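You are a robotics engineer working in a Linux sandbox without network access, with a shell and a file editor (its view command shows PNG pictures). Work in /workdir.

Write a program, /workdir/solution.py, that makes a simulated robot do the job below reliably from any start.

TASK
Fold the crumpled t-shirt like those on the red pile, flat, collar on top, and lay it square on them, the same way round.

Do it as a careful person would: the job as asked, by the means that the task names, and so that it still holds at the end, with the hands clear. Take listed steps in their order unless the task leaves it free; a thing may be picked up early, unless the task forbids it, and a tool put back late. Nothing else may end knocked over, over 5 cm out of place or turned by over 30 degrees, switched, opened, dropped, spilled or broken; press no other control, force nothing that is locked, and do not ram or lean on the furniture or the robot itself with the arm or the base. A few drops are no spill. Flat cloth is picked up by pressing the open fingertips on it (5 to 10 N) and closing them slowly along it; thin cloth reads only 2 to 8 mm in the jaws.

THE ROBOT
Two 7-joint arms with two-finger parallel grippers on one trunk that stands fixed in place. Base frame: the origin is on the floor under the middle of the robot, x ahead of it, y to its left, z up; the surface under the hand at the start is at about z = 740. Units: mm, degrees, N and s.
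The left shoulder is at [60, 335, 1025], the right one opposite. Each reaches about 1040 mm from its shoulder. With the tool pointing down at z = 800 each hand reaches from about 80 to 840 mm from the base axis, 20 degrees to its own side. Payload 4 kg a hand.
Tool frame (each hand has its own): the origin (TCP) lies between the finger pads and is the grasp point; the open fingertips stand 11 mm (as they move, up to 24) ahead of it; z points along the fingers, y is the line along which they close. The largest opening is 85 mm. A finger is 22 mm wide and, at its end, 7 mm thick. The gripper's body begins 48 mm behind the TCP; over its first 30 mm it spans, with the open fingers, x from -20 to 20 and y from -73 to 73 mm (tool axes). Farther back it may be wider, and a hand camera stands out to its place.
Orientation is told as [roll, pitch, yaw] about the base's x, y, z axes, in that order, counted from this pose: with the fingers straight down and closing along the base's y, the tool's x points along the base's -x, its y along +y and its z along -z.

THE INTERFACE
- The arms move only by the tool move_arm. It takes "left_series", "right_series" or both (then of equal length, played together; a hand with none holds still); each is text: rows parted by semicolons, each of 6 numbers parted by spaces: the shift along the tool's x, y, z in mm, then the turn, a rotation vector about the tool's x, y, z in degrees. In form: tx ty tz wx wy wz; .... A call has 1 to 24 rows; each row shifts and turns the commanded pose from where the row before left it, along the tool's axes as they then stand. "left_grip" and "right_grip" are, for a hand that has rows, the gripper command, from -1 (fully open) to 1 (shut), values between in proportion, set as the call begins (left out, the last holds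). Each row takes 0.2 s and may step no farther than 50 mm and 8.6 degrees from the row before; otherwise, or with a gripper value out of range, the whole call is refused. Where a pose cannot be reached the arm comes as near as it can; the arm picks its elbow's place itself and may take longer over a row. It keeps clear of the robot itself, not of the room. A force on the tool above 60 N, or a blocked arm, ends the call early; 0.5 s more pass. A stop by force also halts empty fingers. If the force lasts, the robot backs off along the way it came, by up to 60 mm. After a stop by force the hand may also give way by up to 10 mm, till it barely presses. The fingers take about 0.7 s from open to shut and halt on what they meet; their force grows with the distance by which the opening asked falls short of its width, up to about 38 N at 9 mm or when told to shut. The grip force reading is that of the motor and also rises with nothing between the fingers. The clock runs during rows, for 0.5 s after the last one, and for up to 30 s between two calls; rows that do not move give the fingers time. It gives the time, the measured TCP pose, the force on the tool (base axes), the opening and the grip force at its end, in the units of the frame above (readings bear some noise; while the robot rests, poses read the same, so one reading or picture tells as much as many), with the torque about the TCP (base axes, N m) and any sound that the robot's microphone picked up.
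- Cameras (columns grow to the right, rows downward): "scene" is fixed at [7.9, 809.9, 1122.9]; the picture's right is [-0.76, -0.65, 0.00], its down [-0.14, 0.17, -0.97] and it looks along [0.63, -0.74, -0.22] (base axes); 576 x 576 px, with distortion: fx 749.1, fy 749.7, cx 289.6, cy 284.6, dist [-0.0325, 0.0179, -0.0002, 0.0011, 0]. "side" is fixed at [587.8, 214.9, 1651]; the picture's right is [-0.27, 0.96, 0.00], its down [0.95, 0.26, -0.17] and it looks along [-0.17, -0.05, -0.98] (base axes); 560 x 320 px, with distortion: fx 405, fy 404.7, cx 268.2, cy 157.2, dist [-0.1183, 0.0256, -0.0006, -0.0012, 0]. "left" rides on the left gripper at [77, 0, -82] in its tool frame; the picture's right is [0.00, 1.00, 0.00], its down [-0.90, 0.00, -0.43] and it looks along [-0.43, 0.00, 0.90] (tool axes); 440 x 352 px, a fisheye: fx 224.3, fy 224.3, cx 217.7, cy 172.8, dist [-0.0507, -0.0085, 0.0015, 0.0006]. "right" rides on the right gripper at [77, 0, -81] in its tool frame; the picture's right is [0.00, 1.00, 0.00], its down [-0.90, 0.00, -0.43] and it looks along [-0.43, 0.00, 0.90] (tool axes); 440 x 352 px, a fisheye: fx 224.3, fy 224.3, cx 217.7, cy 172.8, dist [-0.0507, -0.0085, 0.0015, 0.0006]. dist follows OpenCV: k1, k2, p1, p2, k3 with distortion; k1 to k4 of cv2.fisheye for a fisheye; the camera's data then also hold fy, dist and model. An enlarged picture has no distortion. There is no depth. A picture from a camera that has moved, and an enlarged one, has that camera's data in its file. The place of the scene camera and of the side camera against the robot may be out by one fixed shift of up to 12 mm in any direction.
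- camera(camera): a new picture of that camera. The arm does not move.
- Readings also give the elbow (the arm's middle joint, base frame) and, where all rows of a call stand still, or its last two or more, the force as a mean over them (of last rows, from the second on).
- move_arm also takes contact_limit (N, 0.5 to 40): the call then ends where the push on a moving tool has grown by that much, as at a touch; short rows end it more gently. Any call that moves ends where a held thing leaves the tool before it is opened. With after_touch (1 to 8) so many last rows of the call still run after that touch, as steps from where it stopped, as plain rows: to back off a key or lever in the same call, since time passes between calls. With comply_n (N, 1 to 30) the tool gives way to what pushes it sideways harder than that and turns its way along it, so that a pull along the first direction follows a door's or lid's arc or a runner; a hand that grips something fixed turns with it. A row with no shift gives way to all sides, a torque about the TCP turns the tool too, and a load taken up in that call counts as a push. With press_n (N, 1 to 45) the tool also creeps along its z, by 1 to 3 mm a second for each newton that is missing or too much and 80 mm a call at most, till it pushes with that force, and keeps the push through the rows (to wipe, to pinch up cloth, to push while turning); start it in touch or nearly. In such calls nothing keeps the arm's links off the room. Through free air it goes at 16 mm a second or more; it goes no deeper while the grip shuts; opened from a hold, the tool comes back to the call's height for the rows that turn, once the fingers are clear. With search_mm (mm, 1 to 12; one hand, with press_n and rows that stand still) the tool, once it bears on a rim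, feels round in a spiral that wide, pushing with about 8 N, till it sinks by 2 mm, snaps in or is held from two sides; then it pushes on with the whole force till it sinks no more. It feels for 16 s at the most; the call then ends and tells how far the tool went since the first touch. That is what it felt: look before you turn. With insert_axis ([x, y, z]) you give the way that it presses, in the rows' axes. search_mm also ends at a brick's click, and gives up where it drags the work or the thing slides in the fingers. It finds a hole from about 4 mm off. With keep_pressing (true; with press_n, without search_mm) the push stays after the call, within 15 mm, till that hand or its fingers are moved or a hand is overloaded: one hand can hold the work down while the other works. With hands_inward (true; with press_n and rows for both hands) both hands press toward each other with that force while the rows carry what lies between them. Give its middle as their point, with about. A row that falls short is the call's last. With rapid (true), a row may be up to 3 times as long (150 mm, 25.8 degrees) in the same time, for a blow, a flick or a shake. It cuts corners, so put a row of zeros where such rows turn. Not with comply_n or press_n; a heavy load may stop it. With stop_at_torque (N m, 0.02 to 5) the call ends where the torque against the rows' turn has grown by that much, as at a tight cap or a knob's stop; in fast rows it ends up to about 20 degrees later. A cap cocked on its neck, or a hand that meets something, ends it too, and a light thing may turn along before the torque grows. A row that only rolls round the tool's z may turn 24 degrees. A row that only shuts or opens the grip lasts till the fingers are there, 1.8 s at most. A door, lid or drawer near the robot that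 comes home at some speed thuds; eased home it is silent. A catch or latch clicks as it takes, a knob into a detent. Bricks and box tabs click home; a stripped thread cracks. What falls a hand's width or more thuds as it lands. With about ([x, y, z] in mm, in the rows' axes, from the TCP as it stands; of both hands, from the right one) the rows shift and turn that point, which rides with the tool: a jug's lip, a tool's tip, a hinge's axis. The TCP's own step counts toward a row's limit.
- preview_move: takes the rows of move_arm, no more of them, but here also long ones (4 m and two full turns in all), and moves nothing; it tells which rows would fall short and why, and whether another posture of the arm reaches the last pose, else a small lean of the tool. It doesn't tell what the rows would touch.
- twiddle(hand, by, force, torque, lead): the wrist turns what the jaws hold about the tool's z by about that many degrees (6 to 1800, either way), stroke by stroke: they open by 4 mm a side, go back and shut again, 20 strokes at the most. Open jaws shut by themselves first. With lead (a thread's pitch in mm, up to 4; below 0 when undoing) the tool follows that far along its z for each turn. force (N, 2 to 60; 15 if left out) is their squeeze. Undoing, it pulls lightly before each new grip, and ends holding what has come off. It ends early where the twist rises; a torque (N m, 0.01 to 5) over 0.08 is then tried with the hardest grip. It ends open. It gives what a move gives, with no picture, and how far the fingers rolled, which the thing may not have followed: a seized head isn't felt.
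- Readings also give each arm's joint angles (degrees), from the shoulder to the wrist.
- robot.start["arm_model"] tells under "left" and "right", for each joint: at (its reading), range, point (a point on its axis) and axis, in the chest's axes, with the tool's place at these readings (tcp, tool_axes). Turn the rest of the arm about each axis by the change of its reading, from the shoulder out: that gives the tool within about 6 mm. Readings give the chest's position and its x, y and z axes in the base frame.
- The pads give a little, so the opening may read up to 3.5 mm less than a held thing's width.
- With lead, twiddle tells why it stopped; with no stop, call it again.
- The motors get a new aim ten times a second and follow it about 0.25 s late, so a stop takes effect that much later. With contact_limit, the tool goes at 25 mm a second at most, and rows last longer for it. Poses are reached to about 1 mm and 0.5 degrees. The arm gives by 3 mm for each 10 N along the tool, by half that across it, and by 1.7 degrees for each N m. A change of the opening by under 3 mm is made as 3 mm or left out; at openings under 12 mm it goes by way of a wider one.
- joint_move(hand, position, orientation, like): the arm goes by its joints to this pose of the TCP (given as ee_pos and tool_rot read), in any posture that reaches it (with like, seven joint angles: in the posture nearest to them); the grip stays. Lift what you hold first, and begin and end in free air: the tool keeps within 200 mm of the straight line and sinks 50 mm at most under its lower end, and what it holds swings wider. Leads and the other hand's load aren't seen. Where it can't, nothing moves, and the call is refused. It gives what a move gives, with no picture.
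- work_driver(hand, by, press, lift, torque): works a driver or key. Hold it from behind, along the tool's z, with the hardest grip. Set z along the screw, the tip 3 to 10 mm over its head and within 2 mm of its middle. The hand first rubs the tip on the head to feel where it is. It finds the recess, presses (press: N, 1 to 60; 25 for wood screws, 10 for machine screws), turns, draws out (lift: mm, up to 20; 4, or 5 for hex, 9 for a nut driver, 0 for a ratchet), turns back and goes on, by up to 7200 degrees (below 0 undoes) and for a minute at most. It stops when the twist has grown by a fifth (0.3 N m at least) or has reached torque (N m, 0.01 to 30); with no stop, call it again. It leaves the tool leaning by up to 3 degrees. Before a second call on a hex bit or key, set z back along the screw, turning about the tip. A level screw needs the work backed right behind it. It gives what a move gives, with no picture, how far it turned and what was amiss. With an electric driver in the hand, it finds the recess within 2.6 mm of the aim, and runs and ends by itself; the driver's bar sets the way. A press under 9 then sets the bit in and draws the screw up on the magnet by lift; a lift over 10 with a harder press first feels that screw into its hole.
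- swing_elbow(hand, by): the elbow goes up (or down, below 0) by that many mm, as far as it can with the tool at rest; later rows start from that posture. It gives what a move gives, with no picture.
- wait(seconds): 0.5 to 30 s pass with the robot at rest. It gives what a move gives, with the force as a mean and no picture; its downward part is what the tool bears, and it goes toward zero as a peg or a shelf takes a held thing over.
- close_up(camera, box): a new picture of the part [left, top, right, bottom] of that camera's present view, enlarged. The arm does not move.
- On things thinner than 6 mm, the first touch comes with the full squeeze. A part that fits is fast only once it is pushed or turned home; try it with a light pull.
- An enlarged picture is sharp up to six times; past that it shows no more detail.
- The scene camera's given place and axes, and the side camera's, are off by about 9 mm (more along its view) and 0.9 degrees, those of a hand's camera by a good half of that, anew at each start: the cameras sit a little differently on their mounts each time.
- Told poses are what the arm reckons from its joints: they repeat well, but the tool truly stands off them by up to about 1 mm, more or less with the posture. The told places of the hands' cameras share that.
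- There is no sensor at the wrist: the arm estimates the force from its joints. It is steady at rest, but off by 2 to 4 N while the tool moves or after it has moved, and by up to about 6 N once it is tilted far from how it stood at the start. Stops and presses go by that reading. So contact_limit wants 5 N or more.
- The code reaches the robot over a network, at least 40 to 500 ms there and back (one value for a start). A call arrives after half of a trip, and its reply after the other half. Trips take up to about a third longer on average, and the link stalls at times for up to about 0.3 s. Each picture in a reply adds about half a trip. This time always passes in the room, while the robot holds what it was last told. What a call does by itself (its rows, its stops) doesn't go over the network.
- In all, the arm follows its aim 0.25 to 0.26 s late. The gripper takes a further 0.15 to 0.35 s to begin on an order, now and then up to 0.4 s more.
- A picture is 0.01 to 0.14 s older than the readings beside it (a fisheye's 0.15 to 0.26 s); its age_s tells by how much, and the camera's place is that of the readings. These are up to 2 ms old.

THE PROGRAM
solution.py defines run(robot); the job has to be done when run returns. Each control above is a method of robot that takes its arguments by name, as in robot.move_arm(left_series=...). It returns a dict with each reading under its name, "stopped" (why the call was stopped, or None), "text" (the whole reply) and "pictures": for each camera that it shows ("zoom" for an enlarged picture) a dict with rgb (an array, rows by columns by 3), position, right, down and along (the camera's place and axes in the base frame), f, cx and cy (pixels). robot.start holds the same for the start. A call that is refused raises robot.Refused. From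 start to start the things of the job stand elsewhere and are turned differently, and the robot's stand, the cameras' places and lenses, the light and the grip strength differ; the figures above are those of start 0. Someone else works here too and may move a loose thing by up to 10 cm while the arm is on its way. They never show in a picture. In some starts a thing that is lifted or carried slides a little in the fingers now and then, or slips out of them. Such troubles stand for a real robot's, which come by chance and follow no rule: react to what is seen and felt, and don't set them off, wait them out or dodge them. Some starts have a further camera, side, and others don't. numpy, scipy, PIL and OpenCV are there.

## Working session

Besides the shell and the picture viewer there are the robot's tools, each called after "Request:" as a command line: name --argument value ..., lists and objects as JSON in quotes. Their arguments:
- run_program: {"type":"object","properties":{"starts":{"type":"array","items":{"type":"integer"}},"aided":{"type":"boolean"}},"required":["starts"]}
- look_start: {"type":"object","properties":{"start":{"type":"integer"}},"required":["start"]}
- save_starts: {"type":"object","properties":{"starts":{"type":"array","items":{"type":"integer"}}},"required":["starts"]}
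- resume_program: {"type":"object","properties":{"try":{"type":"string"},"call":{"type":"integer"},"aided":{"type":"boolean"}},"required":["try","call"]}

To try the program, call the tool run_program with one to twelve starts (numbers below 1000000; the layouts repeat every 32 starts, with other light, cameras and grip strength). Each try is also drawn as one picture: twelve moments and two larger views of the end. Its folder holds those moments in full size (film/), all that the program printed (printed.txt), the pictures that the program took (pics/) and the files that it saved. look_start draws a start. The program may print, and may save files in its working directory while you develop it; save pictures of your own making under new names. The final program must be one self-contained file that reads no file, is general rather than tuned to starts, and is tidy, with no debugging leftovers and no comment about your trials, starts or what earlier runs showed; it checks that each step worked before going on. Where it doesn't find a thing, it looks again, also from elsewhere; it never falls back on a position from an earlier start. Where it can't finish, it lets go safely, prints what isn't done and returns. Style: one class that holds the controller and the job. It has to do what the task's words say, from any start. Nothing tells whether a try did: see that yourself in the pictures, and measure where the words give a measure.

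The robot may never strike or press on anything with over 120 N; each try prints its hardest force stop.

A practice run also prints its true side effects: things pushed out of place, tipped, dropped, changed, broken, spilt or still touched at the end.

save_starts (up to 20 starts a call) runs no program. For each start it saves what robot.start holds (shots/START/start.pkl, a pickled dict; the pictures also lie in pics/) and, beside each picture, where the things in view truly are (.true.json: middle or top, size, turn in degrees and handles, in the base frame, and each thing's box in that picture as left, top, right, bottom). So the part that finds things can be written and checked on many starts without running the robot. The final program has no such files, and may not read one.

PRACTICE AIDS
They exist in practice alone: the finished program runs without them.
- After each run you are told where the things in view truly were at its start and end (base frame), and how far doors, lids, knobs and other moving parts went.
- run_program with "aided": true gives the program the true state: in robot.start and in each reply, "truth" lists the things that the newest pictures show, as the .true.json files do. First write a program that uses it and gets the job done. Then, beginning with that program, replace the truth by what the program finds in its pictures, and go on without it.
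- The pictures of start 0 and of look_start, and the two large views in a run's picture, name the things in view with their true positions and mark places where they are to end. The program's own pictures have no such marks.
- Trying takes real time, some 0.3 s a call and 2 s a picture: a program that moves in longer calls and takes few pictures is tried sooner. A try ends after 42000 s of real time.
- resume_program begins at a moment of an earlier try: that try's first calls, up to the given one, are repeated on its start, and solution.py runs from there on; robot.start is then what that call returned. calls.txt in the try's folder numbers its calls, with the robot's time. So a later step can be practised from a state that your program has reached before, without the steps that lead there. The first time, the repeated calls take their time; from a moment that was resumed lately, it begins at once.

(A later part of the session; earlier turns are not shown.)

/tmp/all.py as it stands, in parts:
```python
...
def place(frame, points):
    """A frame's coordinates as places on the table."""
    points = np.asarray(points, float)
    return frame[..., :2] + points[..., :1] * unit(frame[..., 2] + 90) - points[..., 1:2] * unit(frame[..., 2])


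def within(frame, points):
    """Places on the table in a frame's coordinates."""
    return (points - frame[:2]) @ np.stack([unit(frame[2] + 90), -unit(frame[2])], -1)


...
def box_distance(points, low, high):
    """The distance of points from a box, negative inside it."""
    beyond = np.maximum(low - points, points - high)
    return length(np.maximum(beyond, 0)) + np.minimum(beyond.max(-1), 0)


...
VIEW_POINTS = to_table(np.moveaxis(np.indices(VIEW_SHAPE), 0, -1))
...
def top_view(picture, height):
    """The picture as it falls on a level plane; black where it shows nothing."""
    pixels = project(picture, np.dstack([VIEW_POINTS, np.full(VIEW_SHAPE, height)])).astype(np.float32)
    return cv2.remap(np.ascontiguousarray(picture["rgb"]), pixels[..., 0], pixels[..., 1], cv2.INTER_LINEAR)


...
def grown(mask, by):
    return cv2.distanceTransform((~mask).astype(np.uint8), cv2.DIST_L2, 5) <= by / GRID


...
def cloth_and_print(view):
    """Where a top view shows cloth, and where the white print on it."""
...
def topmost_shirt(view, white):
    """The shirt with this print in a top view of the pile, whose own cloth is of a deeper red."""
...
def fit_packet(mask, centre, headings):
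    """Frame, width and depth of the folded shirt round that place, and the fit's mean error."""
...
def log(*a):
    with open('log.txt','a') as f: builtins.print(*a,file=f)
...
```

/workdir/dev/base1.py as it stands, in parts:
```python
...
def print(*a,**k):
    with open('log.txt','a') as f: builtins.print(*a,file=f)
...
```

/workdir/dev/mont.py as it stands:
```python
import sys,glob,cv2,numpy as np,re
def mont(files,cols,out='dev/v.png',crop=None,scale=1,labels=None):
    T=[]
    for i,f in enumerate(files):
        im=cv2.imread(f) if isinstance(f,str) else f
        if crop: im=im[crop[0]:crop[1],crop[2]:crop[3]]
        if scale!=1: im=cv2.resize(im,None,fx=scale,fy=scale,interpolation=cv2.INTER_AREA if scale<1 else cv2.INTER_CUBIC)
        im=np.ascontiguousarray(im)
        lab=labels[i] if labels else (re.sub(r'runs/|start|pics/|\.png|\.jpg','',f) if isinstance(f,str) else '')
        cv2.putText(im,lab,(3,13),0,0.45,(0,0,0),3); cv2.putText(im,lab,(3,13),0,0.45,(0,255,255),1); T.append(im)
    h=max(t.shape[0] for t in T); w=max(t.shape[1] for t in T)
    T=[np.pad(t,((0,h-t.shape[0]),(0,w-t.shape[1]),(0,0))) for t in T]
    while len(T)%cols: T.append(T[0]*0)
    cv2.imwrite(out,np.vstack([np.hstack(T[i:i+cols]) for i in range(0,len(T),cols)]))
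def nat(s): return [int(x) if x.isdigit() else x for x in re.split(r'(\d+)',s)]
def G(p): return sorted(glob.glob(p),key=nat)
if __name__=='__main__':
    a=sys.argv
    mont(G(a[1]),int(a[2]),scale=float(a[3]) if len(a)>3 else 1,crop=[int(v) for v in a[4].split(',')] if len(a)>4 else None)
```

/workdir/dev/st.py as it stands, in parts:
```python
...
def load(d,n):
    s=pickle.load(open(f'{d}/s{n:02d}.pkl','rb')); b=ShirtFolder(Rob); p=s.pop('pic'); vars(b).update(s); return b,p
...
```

```bash
cd /workdir; for s in 42 59 55; do echo "=== $s"; awk '/OP stack/{c=0;p=1} p{print; c++} /trouble|FINAL/{p=0}' runs/029_start$s/log.txt | cut -c1-290 | head -48; done
```

```text
=== 42
  * OP stack [ 324. -243.  170.] t2 a58 l15
[ 4035] #214 t=631.1 approach>park>travel 6r  L[432,619,1020,30,0,0] F[0.1,1.1,-0.9] w85.1 q[-3,30,59,80,-26,84,31] R[429,-579,1020,-30,0,0] F[-0.6,1.4,-1.0] w85.1 q[-68,28,-56,82,24,81,-18]
[ 4042] #215 t=640.4 pinch>approach>unwind 0r  L[527,-212,880,78,-3,-3] F[0.9,-1.0,0.9] w85.1 q[54,64,26,27,-23,87,-122]
[ 4045] #216 t=644.9 pinch>approach>unwind 0r  R[505,-326,880,-101,0,0] F[-2.1,-1.1,-0.4] w85.1 q[16,28,23,100,-13,55,-89]
[ 4047] #217 t=646.9 pinch>approach>travel 1r  L[526,-212,830,79,-1,-2] F[1.3,-0.8,0.7] w70.4 q[54,68,25,27,-23,85,-122] R[505,-325,831,-101,0,0] F[-3.5,0.3,0.1] w70.4 q[16,32,22,103,-16,47,-87]
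      preview right hand would fall short: row 11 (row 11: the arm would meet the robot's body; short by 11.0 mm and 2.0 degrees; no clear posture reaches the last pose from here; it does with the tool turned by [-1.0, -15.0, 0.0] degrees about the base axes)
[ 4051] #219 t=651.7 approach>park>travel 8r  L[430,618,1019,30,0,0] F[1.4,-0.8,0.0] w70.4 q[-20,24,28,79,-11,80,17] R[428,-578,1019,-30,0,0] F[-1.9,0.8,0.4] w70.4 q[-52,21,-26,83,9,78,-5]
[ 4057] #220 t=660.0 pinch>approach>unwind 0r  L[527,-212,880,78,-13,0] F[-0.4,-0.4,-0.7] w70.4 q[47,59,8,38,-18,77,-118]
[ 4061] #221 t=666.0 pinch>approach>unwind 0r  R[505,-326,880,79,10,0] F[-0.2,0.5,0.5] w70.4 q[1,26,11,101,-18,54,99]
[ 4062] #222 t=666.7 pinch>approach>travel 1r  L[527,-213,833,78,-13,0] F[-0.5,-2.3,0.7] w70.4 q[46,61,8,43,-19,71,-116] R[504,-326,830,79,10,0] F[-0.9,1.5,-1.0] w70.4 q[-1,31,9,105,-21,46,102]
[ 4063] #224 t=667.5 fold>pinch>pinch 1r  L[527,-212,797,78,-13,0] F[1.2,-2.5,0.7] w70.4 q[47,62,8,46,-19,66,-115] R[505,-325,794,79,10,0] F[-1.1,0.3,1.2] w70.4 q[-2,35,7,107,-22,40,104]
[ 4084] #225 t=670.4 pinch>pinch>touch_down 6r  L[527,-211,736,79,-13,0] F[-0.6,-2.4,2.0] w70.4 q[47,67,7,48,-20,61,-114] R[504,-326,740,79,10,0] F[-0.1,0.4,0.7] w70.4 q[-3,41,5,108,-25,32,108]
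[ 4152] #226 t=673.0 pinch>pinch>grip 1r  L[528,-212,744,79,-12,0] F[0.2,-0.8,8.1] w7.6 q[47,66,7,47,-20,61,-114] R[506,-326,744,79,10,0] F[-0.5,-0.8,7.8] w7.6 q[-3,41,5,108,-25,32,108]
[ 4303] #227 t=678.6 fold>lay_down 24r  L[489,82,903,84,-12,-22] F[0.8,-3.2,1.2] w6.9 q[36,18,10,116,-18,23,-93] R[479,-35,906,85,10,-24] F[-1.6,0.1,0.3] w7.1 q[54,20,17,113,8,24,41]
[ 4356] #228 t=680.1 fold>lay_down 3r  L[443,84,842,84,-13,-20] F[0.8,-2.3,0.2] w6.9 q[31,21,2,126,-25,10,-88] R[432,-31,841,86,10,-24] F[-2.2,0.1,-1.2] w7.1 q[65,25,23,123,12,10,31]
[ 4440] #229 t=683.2 fold>lay_down 2r  L[412,88,790,85,-12,-22] F[1.5,-2.5,2.5] w6.9 q[26,28,-10,135,-27,-8,-88] R[403,-28,790,85,10,-35] F[-2.0,-2.1,3.1] w7.1 q[92,42,45,135,5,-12,22]
[ 4462] #230 t=684.4 fold>lay_down>grip 1r  L[412,88,790,85,-12,-21] F[0.0,-2.9,1.0] w23.9 q[26,28,-10,135,-27,-8,-88] R[402,-27,789,85,10,-35] F[-2.4,-1.4,2.7] w24.4 q[92,42,45,135,5,-13,21]
[ 4475] #231 t=685.3 fold>lay_down>leave 2r  L[388,91,842,84,-12,-17] F[2.4,-2.5,-1.8] w23.9 q[39,17,8,131,-27,12,-90] R[379,-26,842,86,9,-25] F[-3.1,-1.5,-0.6] w23.9 q[83,24,35,129,10,9,25]
[ 4481] #232 t=688.4 look>look>travel 8r  L[452,50,1179,-36,18,0] F[0.1,-3.4,-0.6] w85.1 q[-4,16,-56,68,18,85,-12] R[430,-578,1016,-30,0,0] F[-1.1,-2.2,0.3] w85.1 q[8,30,68,85,-27,84,30]
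   truth {'centre': [477.0, 22.0, 798.0], 'corners': [[384.0, -56.0, 795.0], [580.0, -81.0, 798.0], [592.0, 97.0, 785.0], [395.0, 114.0, 811.0]], 'top_z': 823.0, 'own_corners': [[574.0, 49.0, 793.0], [560.0, -24.0, 792.0], [538.0, 52.0, 803.0], [498.0, 13.0, 786.0]], 'lies_open': 0.27, 'ne
  * PILE True [487.  22. -95.] was None
  * FINAL 1 {'ize is off': 0.32, 'sticks out': 0.64, "n't square": 0.4, 'the middle': 0.12, 'es are off': 0.45, 'lies askew': 0.3} pile [596.5  13.3  -5.1] [178.3 219.9] 776 par t2 a58 l15
  * OP stack [ 324. -243.  170.] t2 a66 l0
[ 6155] #345 t=991.0 approach>park>travel 6r  L[430,619,1019,30,0,0] F[0.9,-0.9,-0.6] w84.9 q[-5,29,55,80,-24,84,29] R[431,-578,1021,-30,0,0] F[-1.9,-0.2,0.9] w85.1 q[-27,19,10,84,-3,78,7]
[ 6160] #346 t=999.9 pinch>approach>unwind 0r  L[549,-210,880,75,-5,-5] F[-0.1,0.5,0.5] w84.9 q[51,64,18,27,-18,84,-117]
[ 6165] #347 t=1007.0 pinch>approach>unwind 0r  R[523,-339,880,94,49,0] F[0.3,0.1,-1.0] w85.1 q[-38,48,-16,83,-31,78,133]
[ 6166] #348 t=1008.3 pinch>approach>travel 1r  L[548,-209,832,75,-4,-3] F[1.3,-2.1,-1.0] w69.9 q[50,68,18,27,-18,83,-117] R[522,-339,829,95,49,0] F[-1.0,-0.4,-1.3] w69.9 q[-37,54,-16,84,-30,74,136]
      preview left hand would fall short: row 11, 13 (row 11: the arm would meet the other arm; short by 9.0 mm and 4.0 degrees; another posture of the arm reaches the last pose)
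right hand would fall short: row 11, 12, 13 (row 11: the arm would meet the other arm
[ 6170] #350 t=1012.3 approach>park>travel 8r  L[430,622,1018,30,0,0] F[0.7,-0.9,-1.2] w69.9 q[-25,23,20,79,-8,80,15] R[429,-579,1019,-30,0,0] F[-0.2,1.4,-1.5] w69.9 q[5,27,62,85,-24,83,27]
[ 6176] #351 t=1021.6 pinch>approach>unwind 0r  R[549,-209,880,-108,18,4] F[-2.9,-1.4,-0.4] w70.4 q[25,40,2,78,15,72,-138]
[ 6181] #352 t=1030.8 pinch>approach>unwind 0r  L[522,-339,880,-80,12,24] F[0.3,-3.0,1.0] w69.9 q[65,66,10,28,10,68,18]
[ 6182] #353 t=1032.5 pinch>approach>travel 1r  L[523,-338,824,-90,9,22] F[0.4,-3.2,0.5] w69.9 q[62,69,6,29,9,64,28] R[548,-209,830,-114,17,-1] F[-0.3,-0.6,1.2] w69.9 q[23,46,2,75,11,72,-139]
      preview left hand would fall short: row 6, 7, 8, 9, 10, 11, 12, 13, 14, 15, 16, 17 (row 6: joint 4 at its end (1 is at the shoulder); short by 37.0 mm and 16.0 degrees; another posture of the arm reaches the last pose)
right hand would fall short: row 17 (ro
[ 6184] #355 t=1033.9 approach>park>rise 2r  L[523,-337,910,-90,9,22] F[0.6,-3.0,-0.3] w69.9 q[62,69,6,14,9,79,31]
[ 6185] #356 t=1034.8 approach>park>rise 2r  R[548,-209,911,-114,17,-1] F[-2.0,-0.1,-1.1] w70.4 q[22,41,1,69,11,82,-138]
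[ 6190] #357 t=1042.7 approach>park>unwind 0r  R[430,-578,1020,-30,0,0] F[0.3,-1.3,-0.3] w70.4 q[-33,19,1,83,-1,78,4]
[ 6193] #358 t=1048.7 approach>park>unwind 0r  L[430,620,1019,30,0,0] F[1.5,-0.5,-2.1] w69.9 q[-35,22,5,78,-2,79,10]
[ 6195] #359 t=1052.3 pinch>approach>unwind 0r  R[549,-209,880,76,-7,3] F[-0.4,0.4,0.0] w69.9 q[18,38,2,80,4,68,59]
[ 6200] #360 t=1062.0 pinch>approach>unwind 0r  L[522,-339,881,-99,6,25] F[1.0,-1.5,0.1] w69.9 q[64,66,10,27,6,68,38]
[ 6201] #361 t=1063.8 pinch>approach>travel 1r  L[522,-337,822,-99,6,22] F[0.7,-1.1,-0.3] w69.9 q[62,69,9,28,5,64,38] R[549,-210,830,77,-12,5] F[-1.4,-0.7,0.8] w69.9 q[20,44,2,78,6,68,56]
      preview left hand would fall short: row 6, 7, 8, 9, 10, 11, 12, 13, 14, 15, 16, 17, 18 (row 6: joint 4 at its end (1 is at the shoulder); short by 33.0 mm and 17.0 degrees; another posture of the arm reaches the last pose)
right hand would fall short: row 9,
[ 6204] #363 t=1065.0 approach>park>rise 2r  L[521,-337,910,-99,6,22] F[0.0,-1.1,1.3] w69.9 q[61,69,8,12,5,80,41]
[ 6204] #364 t=1066.1 approach>park>rise 2r  R[549,-209,910,77,-12,5] F[-1.3,0.6,0.2] w69.9 q[20,40,2,71,6,80,57]
[ 6215] #365 t=1082.4 approach>park>unwind 0r  L[430,620,1020,30,0,0] F[1.8,-1.4,-1.7] w69.9 q[-34,22,7,79,-3,79,11]
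[ 6217] #366 t=1085.8 approach>park>unwind 0r  R[430,-578,1020,-30,0,0] F[0.3,0.8,0.6] w70.4 q[-32,19,4,84,-1,77,5]
=== 59
  * OP stack [586. 499.  90.] t2 a66 l15
[ 8103] #366 t=993.1 approach>park>travel 6r  L[429,620,1021,30,0,0] F[-0.4,-0.4,-0.9] w85.2 q[-4,29,57,80,-24,84,30] R[432,-615,1019,-30,0,0] F[-3.0,-2.5,1.7] w85.2 q[-7,27,50,80,-20,82,26]
[ 8105] #367 t=996.4 pinch>approach>unwind 0r  L[652,293,879,6,-4,-8] F[0.4,-0.5,0.4] w85.2 q[1,47,5,61,-12,75,0]
[ 8109] #368 t=1002.2 pinch>approach>unwind 0r  R[521,290,881,-2,9,11] F[-1.9,-2.0,0.8] w85.2 q[58,64,18,27,-16,77,-53]
[ 8110] #369 t=1004.5 pinch>approach>travel 1r  L[655,292,830,6,-5,-8] F[-0.1,-0.9,-0.2] w70.4 q[1,52,5,62,-13,72,1] R[521,289,829,-3,8,9] F[-1.6,-2.8,1.0] w70.1 q[58,68,19,27,-16,74,-53]
[ 8112] #371 t=1006.5 fold>pinch>pinch 1r  L[652,292,795,6,-6,-1] F[-0.2,-1.1,0.9] w70.4 q[6,55,8,61,-9,70,-4] R[521,289,794,-3,9,6] F[-1.9,-2.6,1.3] w70.1 q[58,72,19,23,-15,76,-55]
[ 8130] #372 t=1010.2 pinch>pinch>touch_down 6r  L[653,292,739,6,-6,-1] F[0.7,-0.8,1.4] w70.4 q[6,59,8,63,-9,64,-4] R[522,289,738,-3,9,6] F[-1.4,-2.2,2.2] w70.4 q[59,76,19,26,-15,70,-55]
[ 8234] #373 t=1016.0 pinch>pinch>grip 1r  L[655,293,743,6,-5,-1] F[-0.9,0.4,7.6] w6.8 q[6,59,8,64,-9,63,-4] R[523,290,743,-3,9,6] F[-0.6,-2.6,7.9] w8.1 q[59,75,19,26,-15,70,-55]
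[ 8323] #374 t=1022.0 fold>lay_down 24r  L[513,-59,1006,-39,-8,4] F[0.9,-0.1,0.0] w5.9 q[42,53,-3,26,6,109,-3] R[439,22,1005,-51,7,33] F[-1.4,-1.9,0.6] w6.5 q[-4,29,-80,108,-114,-56,24]
[ 8369] #375 t=1025.2 fold>lay_down 15r stopped in row 3 (left hand): the arm was blocked (arm near the other arm); the commanded  L[502,-78,1008,-43,-8,10] F[-2.0,-0.5,-1.3] w5.9 q[39,59,-51,24,52,115,-13] R[432,12,1009,-56,6,30] F[-2.3,-2.1,1.0] w6.5 q[-2,29,-79,106,-118,-61,24]
  * trouble the arm stopped in row 3 (left hand): the arm was blocked (arm near the other arm); the commanded pose is now the measured one
=== 55
  * OP stack [ 356.   65. -180.] t2 a66 l15
[ 3301] #163 t=464.7 approach>park>travel 4r  L[429,621,1019,30,0,0] F[-1.2,1.7,0.9] w85.1 q[-22,24,25,79,-10,80,17] R[432,-620,1022,-29,0,0] F[-0.4,-0.2,-0.6] w85.1 q[-20,24,29,79,-11,80,19]
[ 3304] #164 t=469.4 pinch>approach>unwind 0r  L[569,133,880,-94,12,0] F[1.8,1.9,-0.9] w85.1 q[13,37,-1,82,-14,60,87]
[ 3309] #165 t=478.2 pinch>approach>unwind 0r  R[567,0,879,-91,-5,0] F[-1.2,0.8,1.4] w85.1 q[32,45,3,66,-7,67,-118]
[ 3311] #166 t=480.7 pinch>approach>travel 1r  L[570,132,830,-94,12,0] F[0.0,0.4,0.0] w70.4 q[13,41,-2,85,-14,53,88] R[567,0,831,-91,-5,0] F[-0.4,-0.9,1.1] w70.1 q[32,48,3,70,-8,61,-117]
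      preview left hand would fall short: row 13 (row 13: the arm would meet the other arm; short by 52.0 mm and 7.0 degrees; another posture of the arm reaches the last pose)
[ 3315] #168 t=484.6 approach>park>travel 6r  L[429,620,1020,30,0,0] F[-0.3,1.4,0.7] w70.4 q[-13,25,40,79,-16,81,23] R[426,-620,1018,-30,0,0] F[-0.6,-1.8,1.2] w70.1 q[-39,22,0,79,0,79,8]
[ 3319] #169 t=490.4 pinch>approach>unwind 0r  L[570,133,880,-90,47,2] F[-0.3,3.0,0.0] w70.4 q[-24,46,-31,93,-34,50,116]
[ 3321] #170 t=494.9 pinch>approach>unwind 0r  R[567,0,880,88,-12,11] F[0.9,-1.6,3.3] w70.1 q[35,64,2,26,1,105,56]
[ 3322] #171 t=496.4 pinch>approach>travel 1r  L[569,132,830,-90,47,2] F[-2.5,2.4,1.1] w70.4 q[-24,52,-31,94,-34,45,120] R[567,1,830,88,-13,13] F[-1.2,-0.4,-0.4] w70.1 q[35,69,2,26,1,103,56]
[ 3325] #173 t=499.0 fold>pinch>pinch 1r  L[569,131,794,-90,47,0] F[-0.4,2.2,0.8] w70.4 q[-23,57,-30,92,-33,44,120] R[568,0,795,88,-13,13] F[1.7,-1.6,-0.5] w70.1 q[35,70,2,29,1,98,55]
[ 3339] #174 t=502.4 pinch>pinch>touch_down 6r  L[569,132,739,-90,48,0] F[-0.9,1.4,1.0] w70.4 q[-24,63,-31,92,-32,40,124] R[569,0,742,88,-13,12] F[0.3,-0.7,5.3] w70.7 q[35,73,2,33,2,92,55]
[ 3430] #175 t=508.4 pinch>pinch>grip 1r  L[570,133,740,-90,48,0] F[-1.0,1.8,5.6] w0.3 q[-24,63,-30,92,-32,40,124] R[569,2,744,88,-13,12] F[-0.1,0.7,7.9] w6.4 q[35,72,2,34,2,91,55]
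[ 3464] #176 t=510.4 pinch>pinch>grip 1r  L[569,133,738,-90,47,0] F[-1.9,0.6,0.6] w70.7 q[-23,64,-30,91,-32,40,124]
[ 3486] #177 t=511.7 fold>pinch>pinch 1r  L[570,139,759,-90,47,0] F[0.0,1.0,-1.6] w70.7 q[-23,61,-29,92,-33,43,123]
[ 3514] #178 t=513.5 pinch>pinch>touch_down 3r  L[570,139,737,-90,47,0] F[-0.6,0.7,2.0] w70.7 q[-24,63,-30,91,-33,41,125]
[ 3556] #179 t=516.0 pinch>pinch>grip 1r  L[570,138,740,-90,48,0] F[-3.1,1.0,4.5] w0.0 q[-24,63,-30,92,-33,41,125]
[ 3623] #180 t=519.9 pinch>pinch>grip 1r  L[570,138,741,-90,48,0] F[-1.3,0.7,-0.5] w70.4 q[-24,63,-30,92,-33,40,125] R[568,2,744,88,-13,12] F[1.1,0.3,1.5] w70.1 q[35,73,2,33,2,92,55]
  * trouble a pinch missed the cloth
  * OP stack [ 496. -175. -110.] t2 a66 l15
[ 8054] #369 t=1130.8 approach>park>travel 4r  L[428,621,1020,30,0,0] F[0.0,1.3,2.0] w85.1 q[-27,23,18,79,-7,79,14] R[431,-619,1021,-30,0,0] F[-0.4,0.7,-0.2] w85.1 q[-23,23,24,79,-10,80,16]
[ 8057] #370 t=1134.5 pinch>approach>unwind 0r  L[507,46,880,-21,14,1] F[-1.2,0.1,0.8] w85.1 q[16,32,-27,97,28,44,-36]
[ 8060] #371 t=1139.6 pinch>approach>unwind 0r  R[633,3,881,-19,-4,-1] F[-0.9,-2.2,0.8] w85.1 q[31,60,7,33,-8,90,-46]
[ 8061] #372 t=1141.6 pinch>approach>travel 1r  L[507,45,830,-21,14,0] F[-0.7,1.3,2.1] w70.1 q[18,36,-24,101,31,36,-39] R[632,3,830,-19,-4,-1] F[-0.4,0.2,2.0] w70.4 q[31,62,6,39,-8,82,-45]
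[ 8063] #374 t=1143.6 fold>pinch>pinch 1r  L[508,46,794,-21,14,0] F[2.3,-0.5,-0.4] w70.1 q[20,39,-21,102,33,31,-41] R[633,3,794,-19,-4,-1] F[-0.9,0.6,1.5] w70.4 q[31,64,6,42,-8,78,-45]
[ 8072] #375 t=1146.9 pinch>pinch>touch_down 6r  L[508,45,739,-21,14,0] F[2.3,2.2,1.6] w70.1 q[23,45,-16,104,39,24,-47] R[632,3,739,-19,-4,-1] F[0.4,-0.2,4.6] w70.4 q[31,67,6,45,-8,71,-44]
[ 8178] #376 t=1152.8 pinch>pinch>grip 1r  L[510,44,744,-21,14,0] F[1.1,0.5,9.4] w7.7 q[24,44,-16,104,39,24,-48] R[634,4,743,-19,-3,-1] F[-2.9,0.5,6.3] w6.4 q[31,67,6,44,-8,72,-45]
[ 8293] #377 t=1158.7 fold>lay_down 24r  L[578,-238,1006,-67,13,43] F[-0.5,3.3,-1.0] w6.7 q[59,55,-18,41,59,76,-5] R[631,-352,1007,-65,-3,27] F[-2.4,2.6,0.5] w6.4 q[-8,22,7,89,-28,53,-36]
[ 8350] #378 t=1162.5 fold>lay_down 13r  L[429,-349,846,-74,15,29] F[2.0,2.6,1.6] w6.7 q[66,64,-24,45,55,67,-16] R[476,-476,846,-72,0,18] F[-0.4,0.8,1.4] w6.4 q[-22,24,9,118,-34,31,-14]
[ 8454] #379 t=1166.0 fold>lay_down 2r  L[409,-358,795,-74,15,34] F[0.5,1.0,3.6] w6.7 q[70,68,-20,47,61,64,-25] R[453,-482,795,-71,0,24] F[-2.1,2.5,4.0] w6.4 q[-52,31,-20,127,-49,13,12]
[ 8499] #380 t=1167.6 fold>lay_down>grip 1r  L[409,-358,794,-74,15,34] F[-1.5,0.7,2.7] w24.0 q[70,68,-20,47,61,64,-25] R[453,-482,794,-72,0,24] F[-0.5,2.0,2.9] w24.3 q[-52,32,-20,127,-49,13,12]
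[ 8548] #381 t=1169.5 fold>lay_down>leave 2r  L[384,-367,846,-74,15,25] F[1.1,2.1,1.4] w24.0 q[67,64,-26,42,53,69,-16] R[430,-490,846,-72,-1,14] F[-0.1,0.5,-0.9] w24.3 q[-28,21,7,120,-26,33,-16]
[ 8560] #382 t=1174.3 look>look>travel 12r  L[428,619,1019,30,0,0] F[-2.3,1.0,0.1] w84.8 q[-35,22,5,79,-2,79,10] R[459,-389,1180,-8,18,0] F[1.1,0.6,0.4] w85.1 q[-8,-1,0,81,0,82,1]
   truth {'centre': [485.0, -401.0, 798.0], 'corners': [[382.0, -343.0, 795.0], [438.0, -508.0, 820.0], [613.0, -442.0, 802.0], [536.0, -277.0, 796.0]], 'top_z': 827.0, 'own_corners': [[562.0, -327.0, 792.0], [588.0, -416.0, 790.0], [514.0, -373.0, 787.0], [535.0, -410.0, 795.0]], 'lies_op
  * FINAL 1 {'ize is off': 0.54, 'sticks out': 0.35, "n't square": 0.71, 'the middle': 0.09, 'es are off': 0.5, 'lies askew': 0.25} pile [ 603.7 -357.6   19.8] [174.4 214.5] 780 par t2 a66 l15
```

```bash
cd /workdir/dev; cat lib.py | head -40; cat > rough.py <<'E'
from lib import *
R=[]
for f in G(sys.argv[1]+'/final*.pkl'):
    s=pickle.load(open(f,'rb')); p=s['shots'][0]; t=s['truth']
    view=top_view(p,s['pile_top']+15)
    white=cloth_and_print(view)[1]&(box_distance(within(s['pile'],VIEW_POINTS),np.array([-95,0]),np.array([95,225]))<0)
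    shirt=topmost_shirt(view,white)
    frame,size,_=fit_packet(shirt,place(s['pile'],(0,110)),[s['pile'][2]])
    own=within(frame,VIEW_POINTS)
    m=(box_distance(own,size*[-0.5,0]+[14,75],size*[0.5,1]-14)<0)&~grown(white,7)&shirt
    v=np.log(view[...,0].astype(np.float32)+5); w=m.astype(np.float32)
    def bl(sg): return cv2.GaussianBlur(v*w,(0,0),sg)/(cv2.GaussianBlur(w,(0,0),sg)+1e-6)
    a=(bl(2)-bl(10))[m]; b=(bl(3)-bl(40))[m]
    R.append((t['top_z']-782,100*a.std(),100*b.std(),100*np.percentile(np.abs(a),98)))
    print(f[5:],np.round(R[-1],1))
print(np.corrcoef(np.array(R).T)[0])
E
cd ..; python3 dev/rough.py 'runs/029_*'
```

```text
import sys,glob,json,pickle,time
sys.path.insert(0,'/workdir/dev')
from mont import mont,G
open('/tmp/all.py','w').write(''.join(open(f).read() for f in sorted(glob.glob('/workdir/dev/src/*.py')))); exec(compile(open('/tmp/all.py').read(),'/tmp/all.py','exec'))
def pic(f):
    p=json.load(open(f[:-4]+'.json')); p['rgb']=cv2.imread(f)[:,:,::-1].copy(); return p
def crop(v,c,h=160):
    c=to_cells(c).astype(int)+300
    return np.ascontiguousarray(np.pad(v,((300,300),(300,300),(0,0)))[c[0]-h:c[0]+h,c[1]-h:c[1]+h])
def draw(v,pts,col=(0,255,0),closed=True):
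    cv2.polylines(v,[np.round(to_cells(pts)[:,::-1]*8).astype(np.int32)],closed,col,1,cv2.LINE_AA,3)
def dot(v,p,col=(0,255,0),r=3): cv2.circle(v,tuple(int(x) for x in to_cells(p)[::-1]),r,col,-1)
029_start32/final1.pkl [41.   4.6  5.8  9.5]
029_start32/final2.pkl [40.   5.6  6.7 12.5]
029_start33/final1.pkl [48.   6.1  7.2 13.2]
029_start33/final2.pkl [42.   7.9  9.8 18.9]
029_start34/final1.pkl [39.   4.8  5.6 10.7]
029_start34/final2.pkl [48.   5.3  8.  13.5]
029_start36/final1.pkl [56.   7.7 11.7 23.2]
029_start36/final2.pkl [45.   9.9 15.1 30.7]
029_start38/final1.pkl [35.   4.9  5.8 10.9]
029_start38/final2.pkl [47.   7.4  8.3 16.6]
029_start39/final1.pkl [46.   7.2  7.9 15.9]
029_start41/final1.pkl [54.   8.9  9.8 22.4]
029_start41/final2.pkl [40.   3.4  4.8  8.4]
029_start42/final1.pkl [41.   5.9  7.3 15.7]
029_start47/final1.pkl [36.   5.3  5.5 13.4]
029_start47/final2.pkl [45.   4.7  6.2 10.9]
029_start51/final1.pkl [48.   6.1  6.5 16.2]
029_start51/final2.pkl [49.   5.4  7.6 13.3]
029_start55/final1.pkl [45.   3.9  4.6  9.4]
[1.  0.5 0.5 0.5]
```

```bash
cd /workdir; sed -n '618,629p;656,690p' runs/029_start42/log.txt | cut -c1-300; grep -n "OP hem" -A14 runs/029_start59/log.txt | cut -c1-330 | head -60
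```

```text
[ 6086] #335 t=972.3 fold_sides>fold>lay_down 15r  L[343,-296,759,171,2,-4] F[0.9,-1.0,-1.4] w2.8 q[64,74,-8,26,8,85,121] R[704,-355,758,-11,8,28] F[-2.5,-1.0,-1.8] w3.2 q[-25,58,-16,72,-21,46,18]
[ 6119] #336 t=975.1 fold_sides>fold>lay_down 1r  L[335,-330,745,171,2,2] F[1.4,-0.5,-0.1] w2.8 q[64,74,-10,27,7,78,121] R[698,-389,746,-11,8,30] F[-1.4,-0.3,-0.7] w3.2 q[-29,61,-17,71,-21,48,22]
[ 6133] #337 t=976.3 fold>lay_down>grip 1r  L[335,-330,744,171,2,2] F[1.2,-0.2,0.6] w23.7 q[64,75,-10,27,7,78,121] R[698,-389,746,-11,8,30] F[0.9,0.2,0.9] w23.9 q[-29,61,-17,71,-21,48,22]
[ 6142] #338 t=978.0 fold>lay_down>leave 2r  L[338,-322,811,171,2,6] F[0.7,-0.6,-0.2] w23.7 q[61,65,-12,37,6,75,122] R[700,-379,809,-11,8,15] F[-0.9,-2.8,0.2] w24.4 q[-16,51,-6,71,-13,52,7]
[ 6145] #339 t=982.5 look>look>travel 12r  L[432,621,1019,30,0,0] F[0.1,-0.5,-0.2] w84.9 q[-5,29,55,80,-23,83,29] R[494,-295,1180,5,18,0] F[0.0,-0.6,-1.1] w85.1 q[-3,4,-8,76,0,83,0]
   truth {'centre': [553.0, -277.0, 749.0], 'corners': [[314.0, -327.0, 751.0], [721.0, -402.0, 752.0], [755.0, -233.0, 746.0], [347.0, -140.0, 743.0]], 'top_z': 768.0, 'own_corners': [[337.0, -182.0, 742.0], [329.0, -265.0, 742.0], [663.0, -265.0, 751.0], [640.0, -307.0, 741.0]], 'lies_open': 0.53,
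  * SEE 18 at call 341 area 76400 print 3764
  * fit [ 752.9 -323.1  -11.5] {1: 94, -1: 85} len 432 body [1.  1.7 3.3 7. ] print 3764 [  5.2 117.3]
  * PACKET 18 [ 753.8 -318.8  -11.5] t2 a66 l0
[ 6148] #342 t=985.6 look>look>travel 8r  L[452,50,1182,-36,18,0] F[1.7,-1.6,-0.5] w84.9 q[56,10,27,69,-6,84,6] R[431,-579,1020,-30,0,0] F[-2.4,0.2,-0.7] w85.1 q[-27,19,10,84,-3,78,7]
      plan ['left', 'right'] 202.0 5.9
      plan ['right', 'left'] 246.3 6.5
[ 6221] #367 t=1093.1 pinch>approach>unwind 0r  R[549,-210,880,-91,21,0] F[-1.8,0.1,-0.8] w70.4 q[26,40,1,79,19,72,-125]
[ 6226] #368 t=1103.0 pinch>approach>unwind 0r  L[523,-339,880,85,-5,-26] F[0.6,-1.2,0.7] w69.9 q[66,67,16,25,4,70,-147]
[ 6227] #369 t=1104.5 pinch>approach>travel 1r  L[522,-339,829,85,-7,-22] F[1.6,-1.5,0.0] w69.9 q[64,69,13,28,2,65,-146] R[548,-210,830,-95,21,-4] F[-0.6,0.4,-2.1] w69.9 q[25,46,1,76,16,72,-125]
[ 6228] #371 t=1106.2 fold>pinch>pinch 1r  L[521,-340,794,86,-9,-15] F[0.9,-1.6,-0.7] w69.9 q[60,74,9,21,-2,69,-143] R[549,-209,794,-94,22,-4] F[-1.4,0.4,0.4] w70.4 q[26,50,2,77,17,68,-126]
[ 6244] #372 t=1109.0 pinch>pinch>touch_down 6r  L[522,-339,743,87,-10,-15] F[-1.1,-1.7,2.9] w69.9 q[60,76,9,25,-3,62,-143] R[548,-210,738,-94,22,-4] F[-2.5,0.4,-1.4] w70.4 q[26,55,3,79,17,62,-128]
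[ 6303] #373 t=1112.1 pinch>pinch>grip 1r  L[523,-340,744,87,-10,-16] F[0.1,-2.3,3.3] w4.4 q[60,76,9,26,-3,61,-143] R[550,-209,742,-94,21,-4] F[0.6,-1.2,7.4] w5.5 q[26,54,2,78,18,62,-128]
[ 6338] #374 t=1113.7 pinch>pinch>grip 1r  L[523,-339,742,87,-10,-15] F[1.2,-2.8,3.2] w70.4 q[60,76,9,26,-3,61,-143]
[ 6368] #375 t=1115.2 fold>pinch>pinch 1r  L[522,-345,760,86,-9,-15] F[0.2,-1.1,-0.8] w69.9 q[60,77,10,20,-3,66,-143]
[ 6397] #376 t=1116.7 pinch>pinch>touch_down 3r  L[520,-346,742,86,-10,-15] F[0.8,-2.1,4.9] w70.8 q[60,78,10,21,-3,64,-144]
[ 6469] #377 t=1119.8 pinch>pinch>grip 1r  L[521,-346,743,86,-10,-16] F[-0.2,-2.8,4.7] w4.4 q[60,77,10,23,-2,63,-143]
[ 6587] #378 t=1125.8 fold>lay_down 24r  L[492,-140,1002,-7,9,-61] F[-31.2,-20.6,-5.7] w4.4 q[54,38,48,103,82,-78,-141] R[531,-127,1013,5,13,-2] F[27.4,13.1,3.4] w5.5 q[11,22,-25,84,18,66,-34]
  * trouble the left hand fell short
[ 6620] #379 t=1127.2 recover>let_go>grip 1r  L[491,-140,997,-7,8,-60] F[-30.5,-19.5,-9.6] w42.3 q[54,39,48,102,83,-77,-142]
[ 6688] #380 t=1130.2 let_go>put_down>travel 6r  L[439,635,1007,31,-3,-1] F[1.1,-1.8,-0.6] w45.5 q[-3,42,74,74,142,-95,-141] R[529,-251,790,13,7,0] F[-0.1,-0.5,0.0] w5.3 q[-6,37,-21,106,23,33,-17]
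[ 6718] #381 t=1131.6 let_go>put_down>grip 1r  R[529,-251,790,13,7,0] F[-0.1,-0.6,-0.3] w45.3 q[-6,37,-21,106,23,33,-17]
[ 6739] #382 t=1132.8 let_go>put_down>rise 3r  R[531,-251,910,13,7,0] F[0.3,-1.0,-0.5] w45.3 q[-11,27,-29,98,16,52,-11]
[ 6751] #383 t=1134.2 let_go>park>travel 4r  L[431,620,1020,30,0,0] F[1.6,0.3,-0.5] w45.5 q[3,38,78,80,144,-91,-140] R[430,-578,1020,-30,0,0] F[-0.1,0.0,0.0] w45.3 q[-45,20,-15,83,5,78,0]
[ 6753] #384 t=1136.7 look>look>travel 6r  L[429,619,1021,30,0,0] F[1.9,-0.4,0.3] w85.1 q[4,37,78,80,144,-90,-139] R[486,-257,1179,10,18,0] F[-1.3,-0.7,0.2] w85.1 q[-20,4,-32,76,3,82,-2]
   truth {'centre': [556.0, -187.0, 766.0], 'corners': [[450.0, -222.0, 742.0], [563.0, -290.0, 779.0], [660.0, -87.0, 741.0], [623.0, -45.0, 753.0]], 'top_z': 818.0, 'own_corners': [[450.0, -193.0, 742.0], [508.0, -194.0, 741.0], [660.0, -87.0, 741.0], [577.0, -195.0, 764.0]], 'lies_open': 0.22, 'n
  * SEE 19 at call 386 area 31348 print 2968
      plan ['left'] 24.8 1.9
      plan ['right'] 3.6 0.4
  * OP draw_out [ 764. -408.  -30.] t2 a66 l0
[ 6757] #387 t=1140.3 approach>park>travel 4r  L[430,620,1019,30,0,0] F[1.5,-0.8,0.0] w85.1 q[3,37,78,80,143,-90,-139] R[432,-576,1021,-30,0,0] F[-0.2,0.1,-0.6] w85.1 q[-43,20,-14,83,5,78,-1]
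[ 6761] #388 t=1144.9 pinch>approach>unwind 0r  R[633,-70,880,28,-11,0] F[-0.3,-0.2,-1.9] w85.1 q[26,64,10,26,-8,101,6]
[ 6762] #389 t=1146.2 pinch>approach>travel 1r  L[430,620,1020,30,0,0] F[0.6,-0.9,-1.0] w32.0 q[4,38,78,80,144,-90,-140] R[633,-69,830,29,-14,0] F[-0.4,-0.8,-1.5] w44.4 q[26,69,9,24,-8,101,6]
[ 6763] #391 t=1147.2 draw_out>pinch>pinch 1r  R[634,-70,795,27,-8,0] F[-2.3,0.1,-1.0] w32.4 q[28,63,12,44,-9,81,7]
[ 6790] #392 t=1150.0 pinch>pinch>touch_down 6r  R[633,-69,741,27,-8,0] F[0.3,-1.4,5.0] w32.4 q[28,66,11,47,-10,76,7]
[ 6823] #393 t=1151.3 pinch>pinch>grip 1r  R[634,-69,742,27,-8,0] F[0.7,-1.1,6.7] w6.0 q[28,66,11,47,-10,76,7]
[ 6948] #394 t=1156.9 take_step>draw_out>lay_down 24r  R[421,-210,1111,45,6,-11] F[-1.7,1.4,-1.2] w5.3 q[43,1,19,90,8,80,20]
[ 7019] #395 t=1160.2 take_step>draw_out>lay_down 10r  R[710,-376,792,43,3,-4] F[-1.3,-0.4,-1.5] w5.3 q[6,56,23,63,-22,60,60]
[ 7105] #396 t=1163.7 take_step>draw_out>lay_down 2r  R[754,-401,748,42,-1,4] F[-0.3,-0.3,4.6] w5.3 q[-3,76,22,23,-23,86,54]
[ 7174] #397 t=1166.7 draw_out>lay_down>grip 1r  R[754,-401,750,42,-1,4] F[-0.9,-0.7,-1.0] w32.4 q[-3,76,22,23,-23,87,53]
[ 7195] #398 t=1167.7 draw_out>lay_down>leave 2r  R[764,-410,805,41,0,1] F[-1.0,-0.9,-0.4] w32.4 q[-2,70,23,26,-22,86,53]
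[ 7203] #399 t=1170.4 look>look>travel 6r  L[430,620,1020,30,0,0] F[0.9,-0.7,0.3] w85.1 q[4,37,78,80,143,-90,-140] R[521,-295,1180,4,18,0] F[0.2,2.0,-0.7] w85.1 q[30,7,31,73,-5,83,5]
145:  * OP hem [686. 379.  30.] t2 a66 l15
146-[ 2733] #125 t=319.9 approach>park>travel 4r  L[431,618,1021,30,0,0] F[0.8,-0.2,-0.6] w85.2 q[-28,23,15,79,-6,79,13] R[430,-616,1020,-30,0,0] F[0.1,-0.8,2.1] w84.9 q[-23,23,22,80,-8,79,16]
147-[ 2739] #126 t=329.1 pinch>approach>unwind 0r  L[415,266,880,84,46,4] F[0.1,0.4,-0.9] w85.2 q[49,38,12,102,30,73,-137]
148-  * trouble the arms would fall short
149-[ 2741] #127 t=331.0 recover>let_go>grip 1r  L[416,265,880,84,46,4] F[0.1,0.3,-0.9] w45.3 q[49,38,12,102,30,73,-137] R[430,-617,1019,-30,0,0] F[-0.4,-0.7,2.0] w45.0 q[-23,23,22,80,-8,79,16]
150-[ 2744] #128 t=335.6 let_go>park>travel 4r  L[431,620,1020,30,0,0] F[-0.5,-0.5,-0.2] w45.3 q[-51,24,-20,78,8,79,2] R[430,-616,1019,-30,0,0] F[-1.5,0.8,1.8] w45.0 q[-23,23,22,80,-8,79,15]
151-[ 2746] #129 t=338.3 look>look>travel 6r  L[550,346,1180,1,18,0] F[0.5,-0.6,-1.0] w85.2 q[-27,14,-34,66,10,85,-6] R[430,-616,1020,-30,0,0] F[-1.4,-1.2,1.4] w84.9 q[-23,23,22,80,-9,79,16]
152-   truth {'centre': [627.0, 333.0, 746.0], 'corners': [[391.0, 263.0, 753.0], [643.0, 64.0, 747.0], [789.0, 511.0, 748.0], [510.0, 549.0, 742.0]], 'top_z': 771.0, 'own_corners': [[508.0, 546.0, 753.0], [391.0, 263.0, 753.0], [628.0, 70.0, 746.0], [768.0, 518.0, 755.0]], 'lies_open': 0.69, 'neck': [627.0, 320.0, 748.0]}
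153-  * SEE 7 at call 131 area 102912 print 0
154-  * fit [795.4 261.1 -22.8] {} len 380 body [ 3.4  8.6 68.  80.1] print 0 
155-      plan ['left'] 0.4 0.0
156-  * OP draw_out [606. 574.  60.] t2 a66 l15
157-[ 2750] #132 t=342.6 approach>park>travel 4r  L[431,618,1021,30,0,0] F[-0.4,-0.7,-0.2] w85.2 q[-51,24,-20,78,8,80,1] R[430,-616,1020,-30,0,0] F[-1.3,-2.7,1.3] w84.9 q[-23,23,22,79,-9,80,16]
158-[ 2753] #133 t=346.2 pinch>approach>unwind 0r  L[410,280,880,-15,3,0] F[-0.6,-0.8,0.5] w85.2 q[-14,18,-27,118,11,44,-4]
159-[ 2754] #134 t=347.9 pinch>approach>travel 1r  L[409,280,830,-15,3,0] F[0.6,-0.9,0.5] w31.9 q[-11,23,-24,122,16,35,-9] R[430,-616,1021,-30,0,0] F[-1.1,-2.0,1.4] w31.6 q[-23,22,22,80,-8,79,16]
--
240:  * OP hem [686. 259.  10.] t2 a66 l15
241-[ 3963] #181 t=492.0 approach>park>travel 4r  L[431,621,1020,30,0,0] F[-0.6,0.3,1.2] w85.2 q[-42,23,-6,78,2,79,6] R[429,-617,1021,-30,0,0] F[-1.3,-1.5,0.7] w85.2 q[-12,25,41,80,-16,81,23]
242-[ 3968] #182 t=499.9 pinch>approach>unwind 0r  L[372,165,880,89,19,6] F[0.3,-0.1,0.3] w85.2 q[38,28,0,101,12,68,-132]
243-  * trouble the arms would fall short
244-[ 3971] #183 t=501.8 recover>let_go>grip 1r  L[372,166,880,89,19,6] F[0.3,-0.1,0.3] w45.3 q[38,28,0,101,12,68,-132] R[429,-617,1021,-30,0,0] F[-1.0,-1.1,1.4] w45.3 q[-12,25,41,80,-16,81,23]
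245-[ 3973] #184 t=505.0 let_go>park>travel 4r  L[428,621,1020,30,0,0] F[0.4,-0.6,-0.3] w45.3 q[-70,32,-55,77,25,84,-13] R[430,-615,1020,-30,0,0] F[-1.9,-1.6,0.7] w45.3 q[-12,25,41,80,-16,82,23]
246-[ 3974] #185 t=507.8 look>look>travel 6r  L[505,279,1177,-7,18,0] F[-0.2,0.6,-1.5] w85.2 q[-48,15,-73,74,19,84,-15] R[431,-616,1020,-30,0,0] F[-1.5,-1.0,1.4] w85.2 q[-12,25,41,80,-16,81,22]
247-   truth {'centre': [584.0, 265.0, 747.0], 'corners': [[347.0, 157.0, 750.0], [709.0, 126.0, 762.0], [714.0, 461.0, 749.0], [414.0, 451.0, 747.0]], 'top_z': 779.0, 'own_corners': [[347.0, 165.0, 742.0], [427.0, 440.0, 754.0], [677.0, 462.0, 743.0], [588.0, 174.0, 753.0]], 'lies_open': 0.73, 'neck': [643.0, 208.0, 757.0]}
248-  * SEE 11 at call 187 area 109400 print 0
249-  * fit [749.2 229.3 -12. ] {} len 380 body [ 2.7 10.4 22.3 41.6] print 0 
250-      plan ['left'] 0.4 0.0
251-  * OP draw_out [606. 574.  60.] t2 a66 l15
252-[ 3979] #188 t=511.3 approach>park>travel 4r  L[429,619,1019,30,-1,-1] F[1.1,-1.5,1.3] w85.2 q[-70,32,-55,77,25,84,-13] R[430,-616,1020,-30,0,0] F[-1.5,-2.1,0.9] w85.2 q[-12,25,41,80,-16,81,23]
253-[ 3982] #189 t=515.7 pinch>approach>unwind 0r  L[364,175,881,-15,3,0] F[1.2,0.2,0.4] w85.2 q[9,15,-22,120,10,44,-22]
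254-[ 3983] #190 t=517.4 pinch>approach>travel 1r  L[363,174,830,-15,3,0] F[0.5,-0.4,0.4] w31.9 q[12,22,-20,124,14,34,-27] R[430,-616,1020,-30,0,0] F[0.7,-1.6,0.5] w31.9 q[-12,25,41,80,-16,81,23]
--
408:  * OP hem [586. 499.  90.] t2 a66 l15
409-[ 6752] #309 t=831.7 approach>park>travel 4r  L[430,622,1018,30,0,0] F[1.2,0.2,0.1] w85.2 q[-20,24,29,79,-12,80,19] R[430,-615,1020,-30,0,0] F[-0.8,-3.1,1.0] w85.2 q[-25,22,20,80,-8,79,15]
410-[ 6756] #310 t=836.6 pinch>approach>unwind 0r  R[404,286,880,78,5,0] F[-0.9,-2.9,1.7] w85.2 q[62,60,8,34,-9,82,21]
411-[ 6760] #311 t=842.2 pinch>approach>unwind 0r  L[462,564,880,78,11,0] F[-0.1,0.2,-0.4] w85.2 q[-41,28,-23,102,26,50,-74]
412-[ 6761] #312 t=843.9 pinch>approach>travel 1r  L[463,564,830,78,11,0] F[0.9,0.9,0.1] w31.9 q[-38,32,-20,106,30,41,-79] R[405,287,830,78,5,0] F[-1.9,-2.0,1.7] w31.6 q[62,61,8,40,-9,74,21]
413-[ 6763] #314 t=845.9 hang_and_lay>pinch>pinch 1r  L[462,565,794,78,12,0] F[-0.7,-0.1,-0.2] w31.9 q[-34,35,-16,109,35,35,-85] R[405,286,795,77,7,0] F[-1.3,-1.8,1.1] w31.6 q[62,61,7,48,-9,65,22]
414-[ 6781] #315 t=848.9 pinch>pinch>touch_down 6r  L[463,565,741,78,13,0] F[-0.5,-0.2,4.9] w32.5 q[-30,41,-10,111,41,27,-93] R[405,287,741,77,7,0] F[-3.0,-2.3,5.4] w31.6 q[62,65,6,50,-10,59,22]
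415-[ 6908] #316 t=854.7 pinch>pinch>grip 1r  L[463,564,742,78,13,0] F[0.2,0.8,6.4] w4.7 q[-30,41,-10,111,41,27,-93] R[405,287,742,78,8,0] F[-2.6,-2.7,5.8] w4.7 q[62,64,6,51,-10,58,23]
416-[ 7026] #317 t=861.3 take_step>lay_flat>hang_and_lay 24r  L[710,75,1184,11,21,-25] F[-0.1,-0.5,-1.7] w3.7 q[13,34,-10,38,-4,78,-35] R[444,60,1186,33,12,-12] F[-1.2,-2.5,0.8] w2.5 q[64,31,23,38,2,104,-10]
417-[ 7055] #318 t=863.0 take_step>lay_flat>hang_and_lay 1r  L[720,30,1185,9,20,-30] F[-0.6,-0.6,-1.5] w3.7 q[14,37,-11,35,-7,76,-35] R[451,29,1182,33,10,-18] F[-1.8,-1.5,0.7] w2.5 q[65,29,25,42,7,104,-7]
418-[ 7076] #319 t=864.4 take_step>lay_flat>hang_and_lay 1r  L[735,28,1182,8,19,-29] F[-1.1,-0.7,-0.3] w3.7 q[14,42,-11,24,-7,83,-34] R[437,29,1184,30,11,-20] F[0.6,-2.4,-0.3] w2.5 q[68,29,26,43,10,105,-11]
419-[ 7170] #320 t=868.7 lay_flat>hang_and_lay>smooth_down 14r  L[732,465,766,-3,-5,1] F[-0.3,-0.5,0.1] w3.7 q[-12,72,-6,28,7,84,11] R[440,466,764,-2,3,36] F[-2.8,-2.6,1.2] w2.5 q[63,73,11,38,-36,39,-44]
420-[ 7211] #321 t=870.6 hang_and_lay>smooth_down>touch_down 3r  L[733,451,744,-3,-5,1] F[-0.3,0.3,5.5] w3.7 q[-11,73,-6,30,8,81,10] R[439,451,743,-3,3,36] F[-2.1,-1.6,5.5] w2.5 q[62,72,9,43,-37,35,-41]
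421-[ 7300] #322 t=874.4 hang_and_lay>smooth_down>grip 1r  L[732,452,744,-3,-5,1] F[-0.6,-0.3,1.1] w43.7 q[-11,73,-6,30,8,81,10] R[439,451,743,-3,3,35] F[-1.9,-2.4,7.1] w45.9 q[62,72,9,43,-37,36,-41]
422-[ 7337] #323 t=876.4 lay_flat>hang_and_lay>smooth_down 1r  L[733,480,739,-3,-5,0] F[-0.3,-2.1,6.2] w44.3 q[-13,76,-6,26,7,84,13] R[440,481,740,-3,4,36] F[-1.6,-2.5,5.4] w46.8 q[63,78,13,31,-35,41,-48]
```

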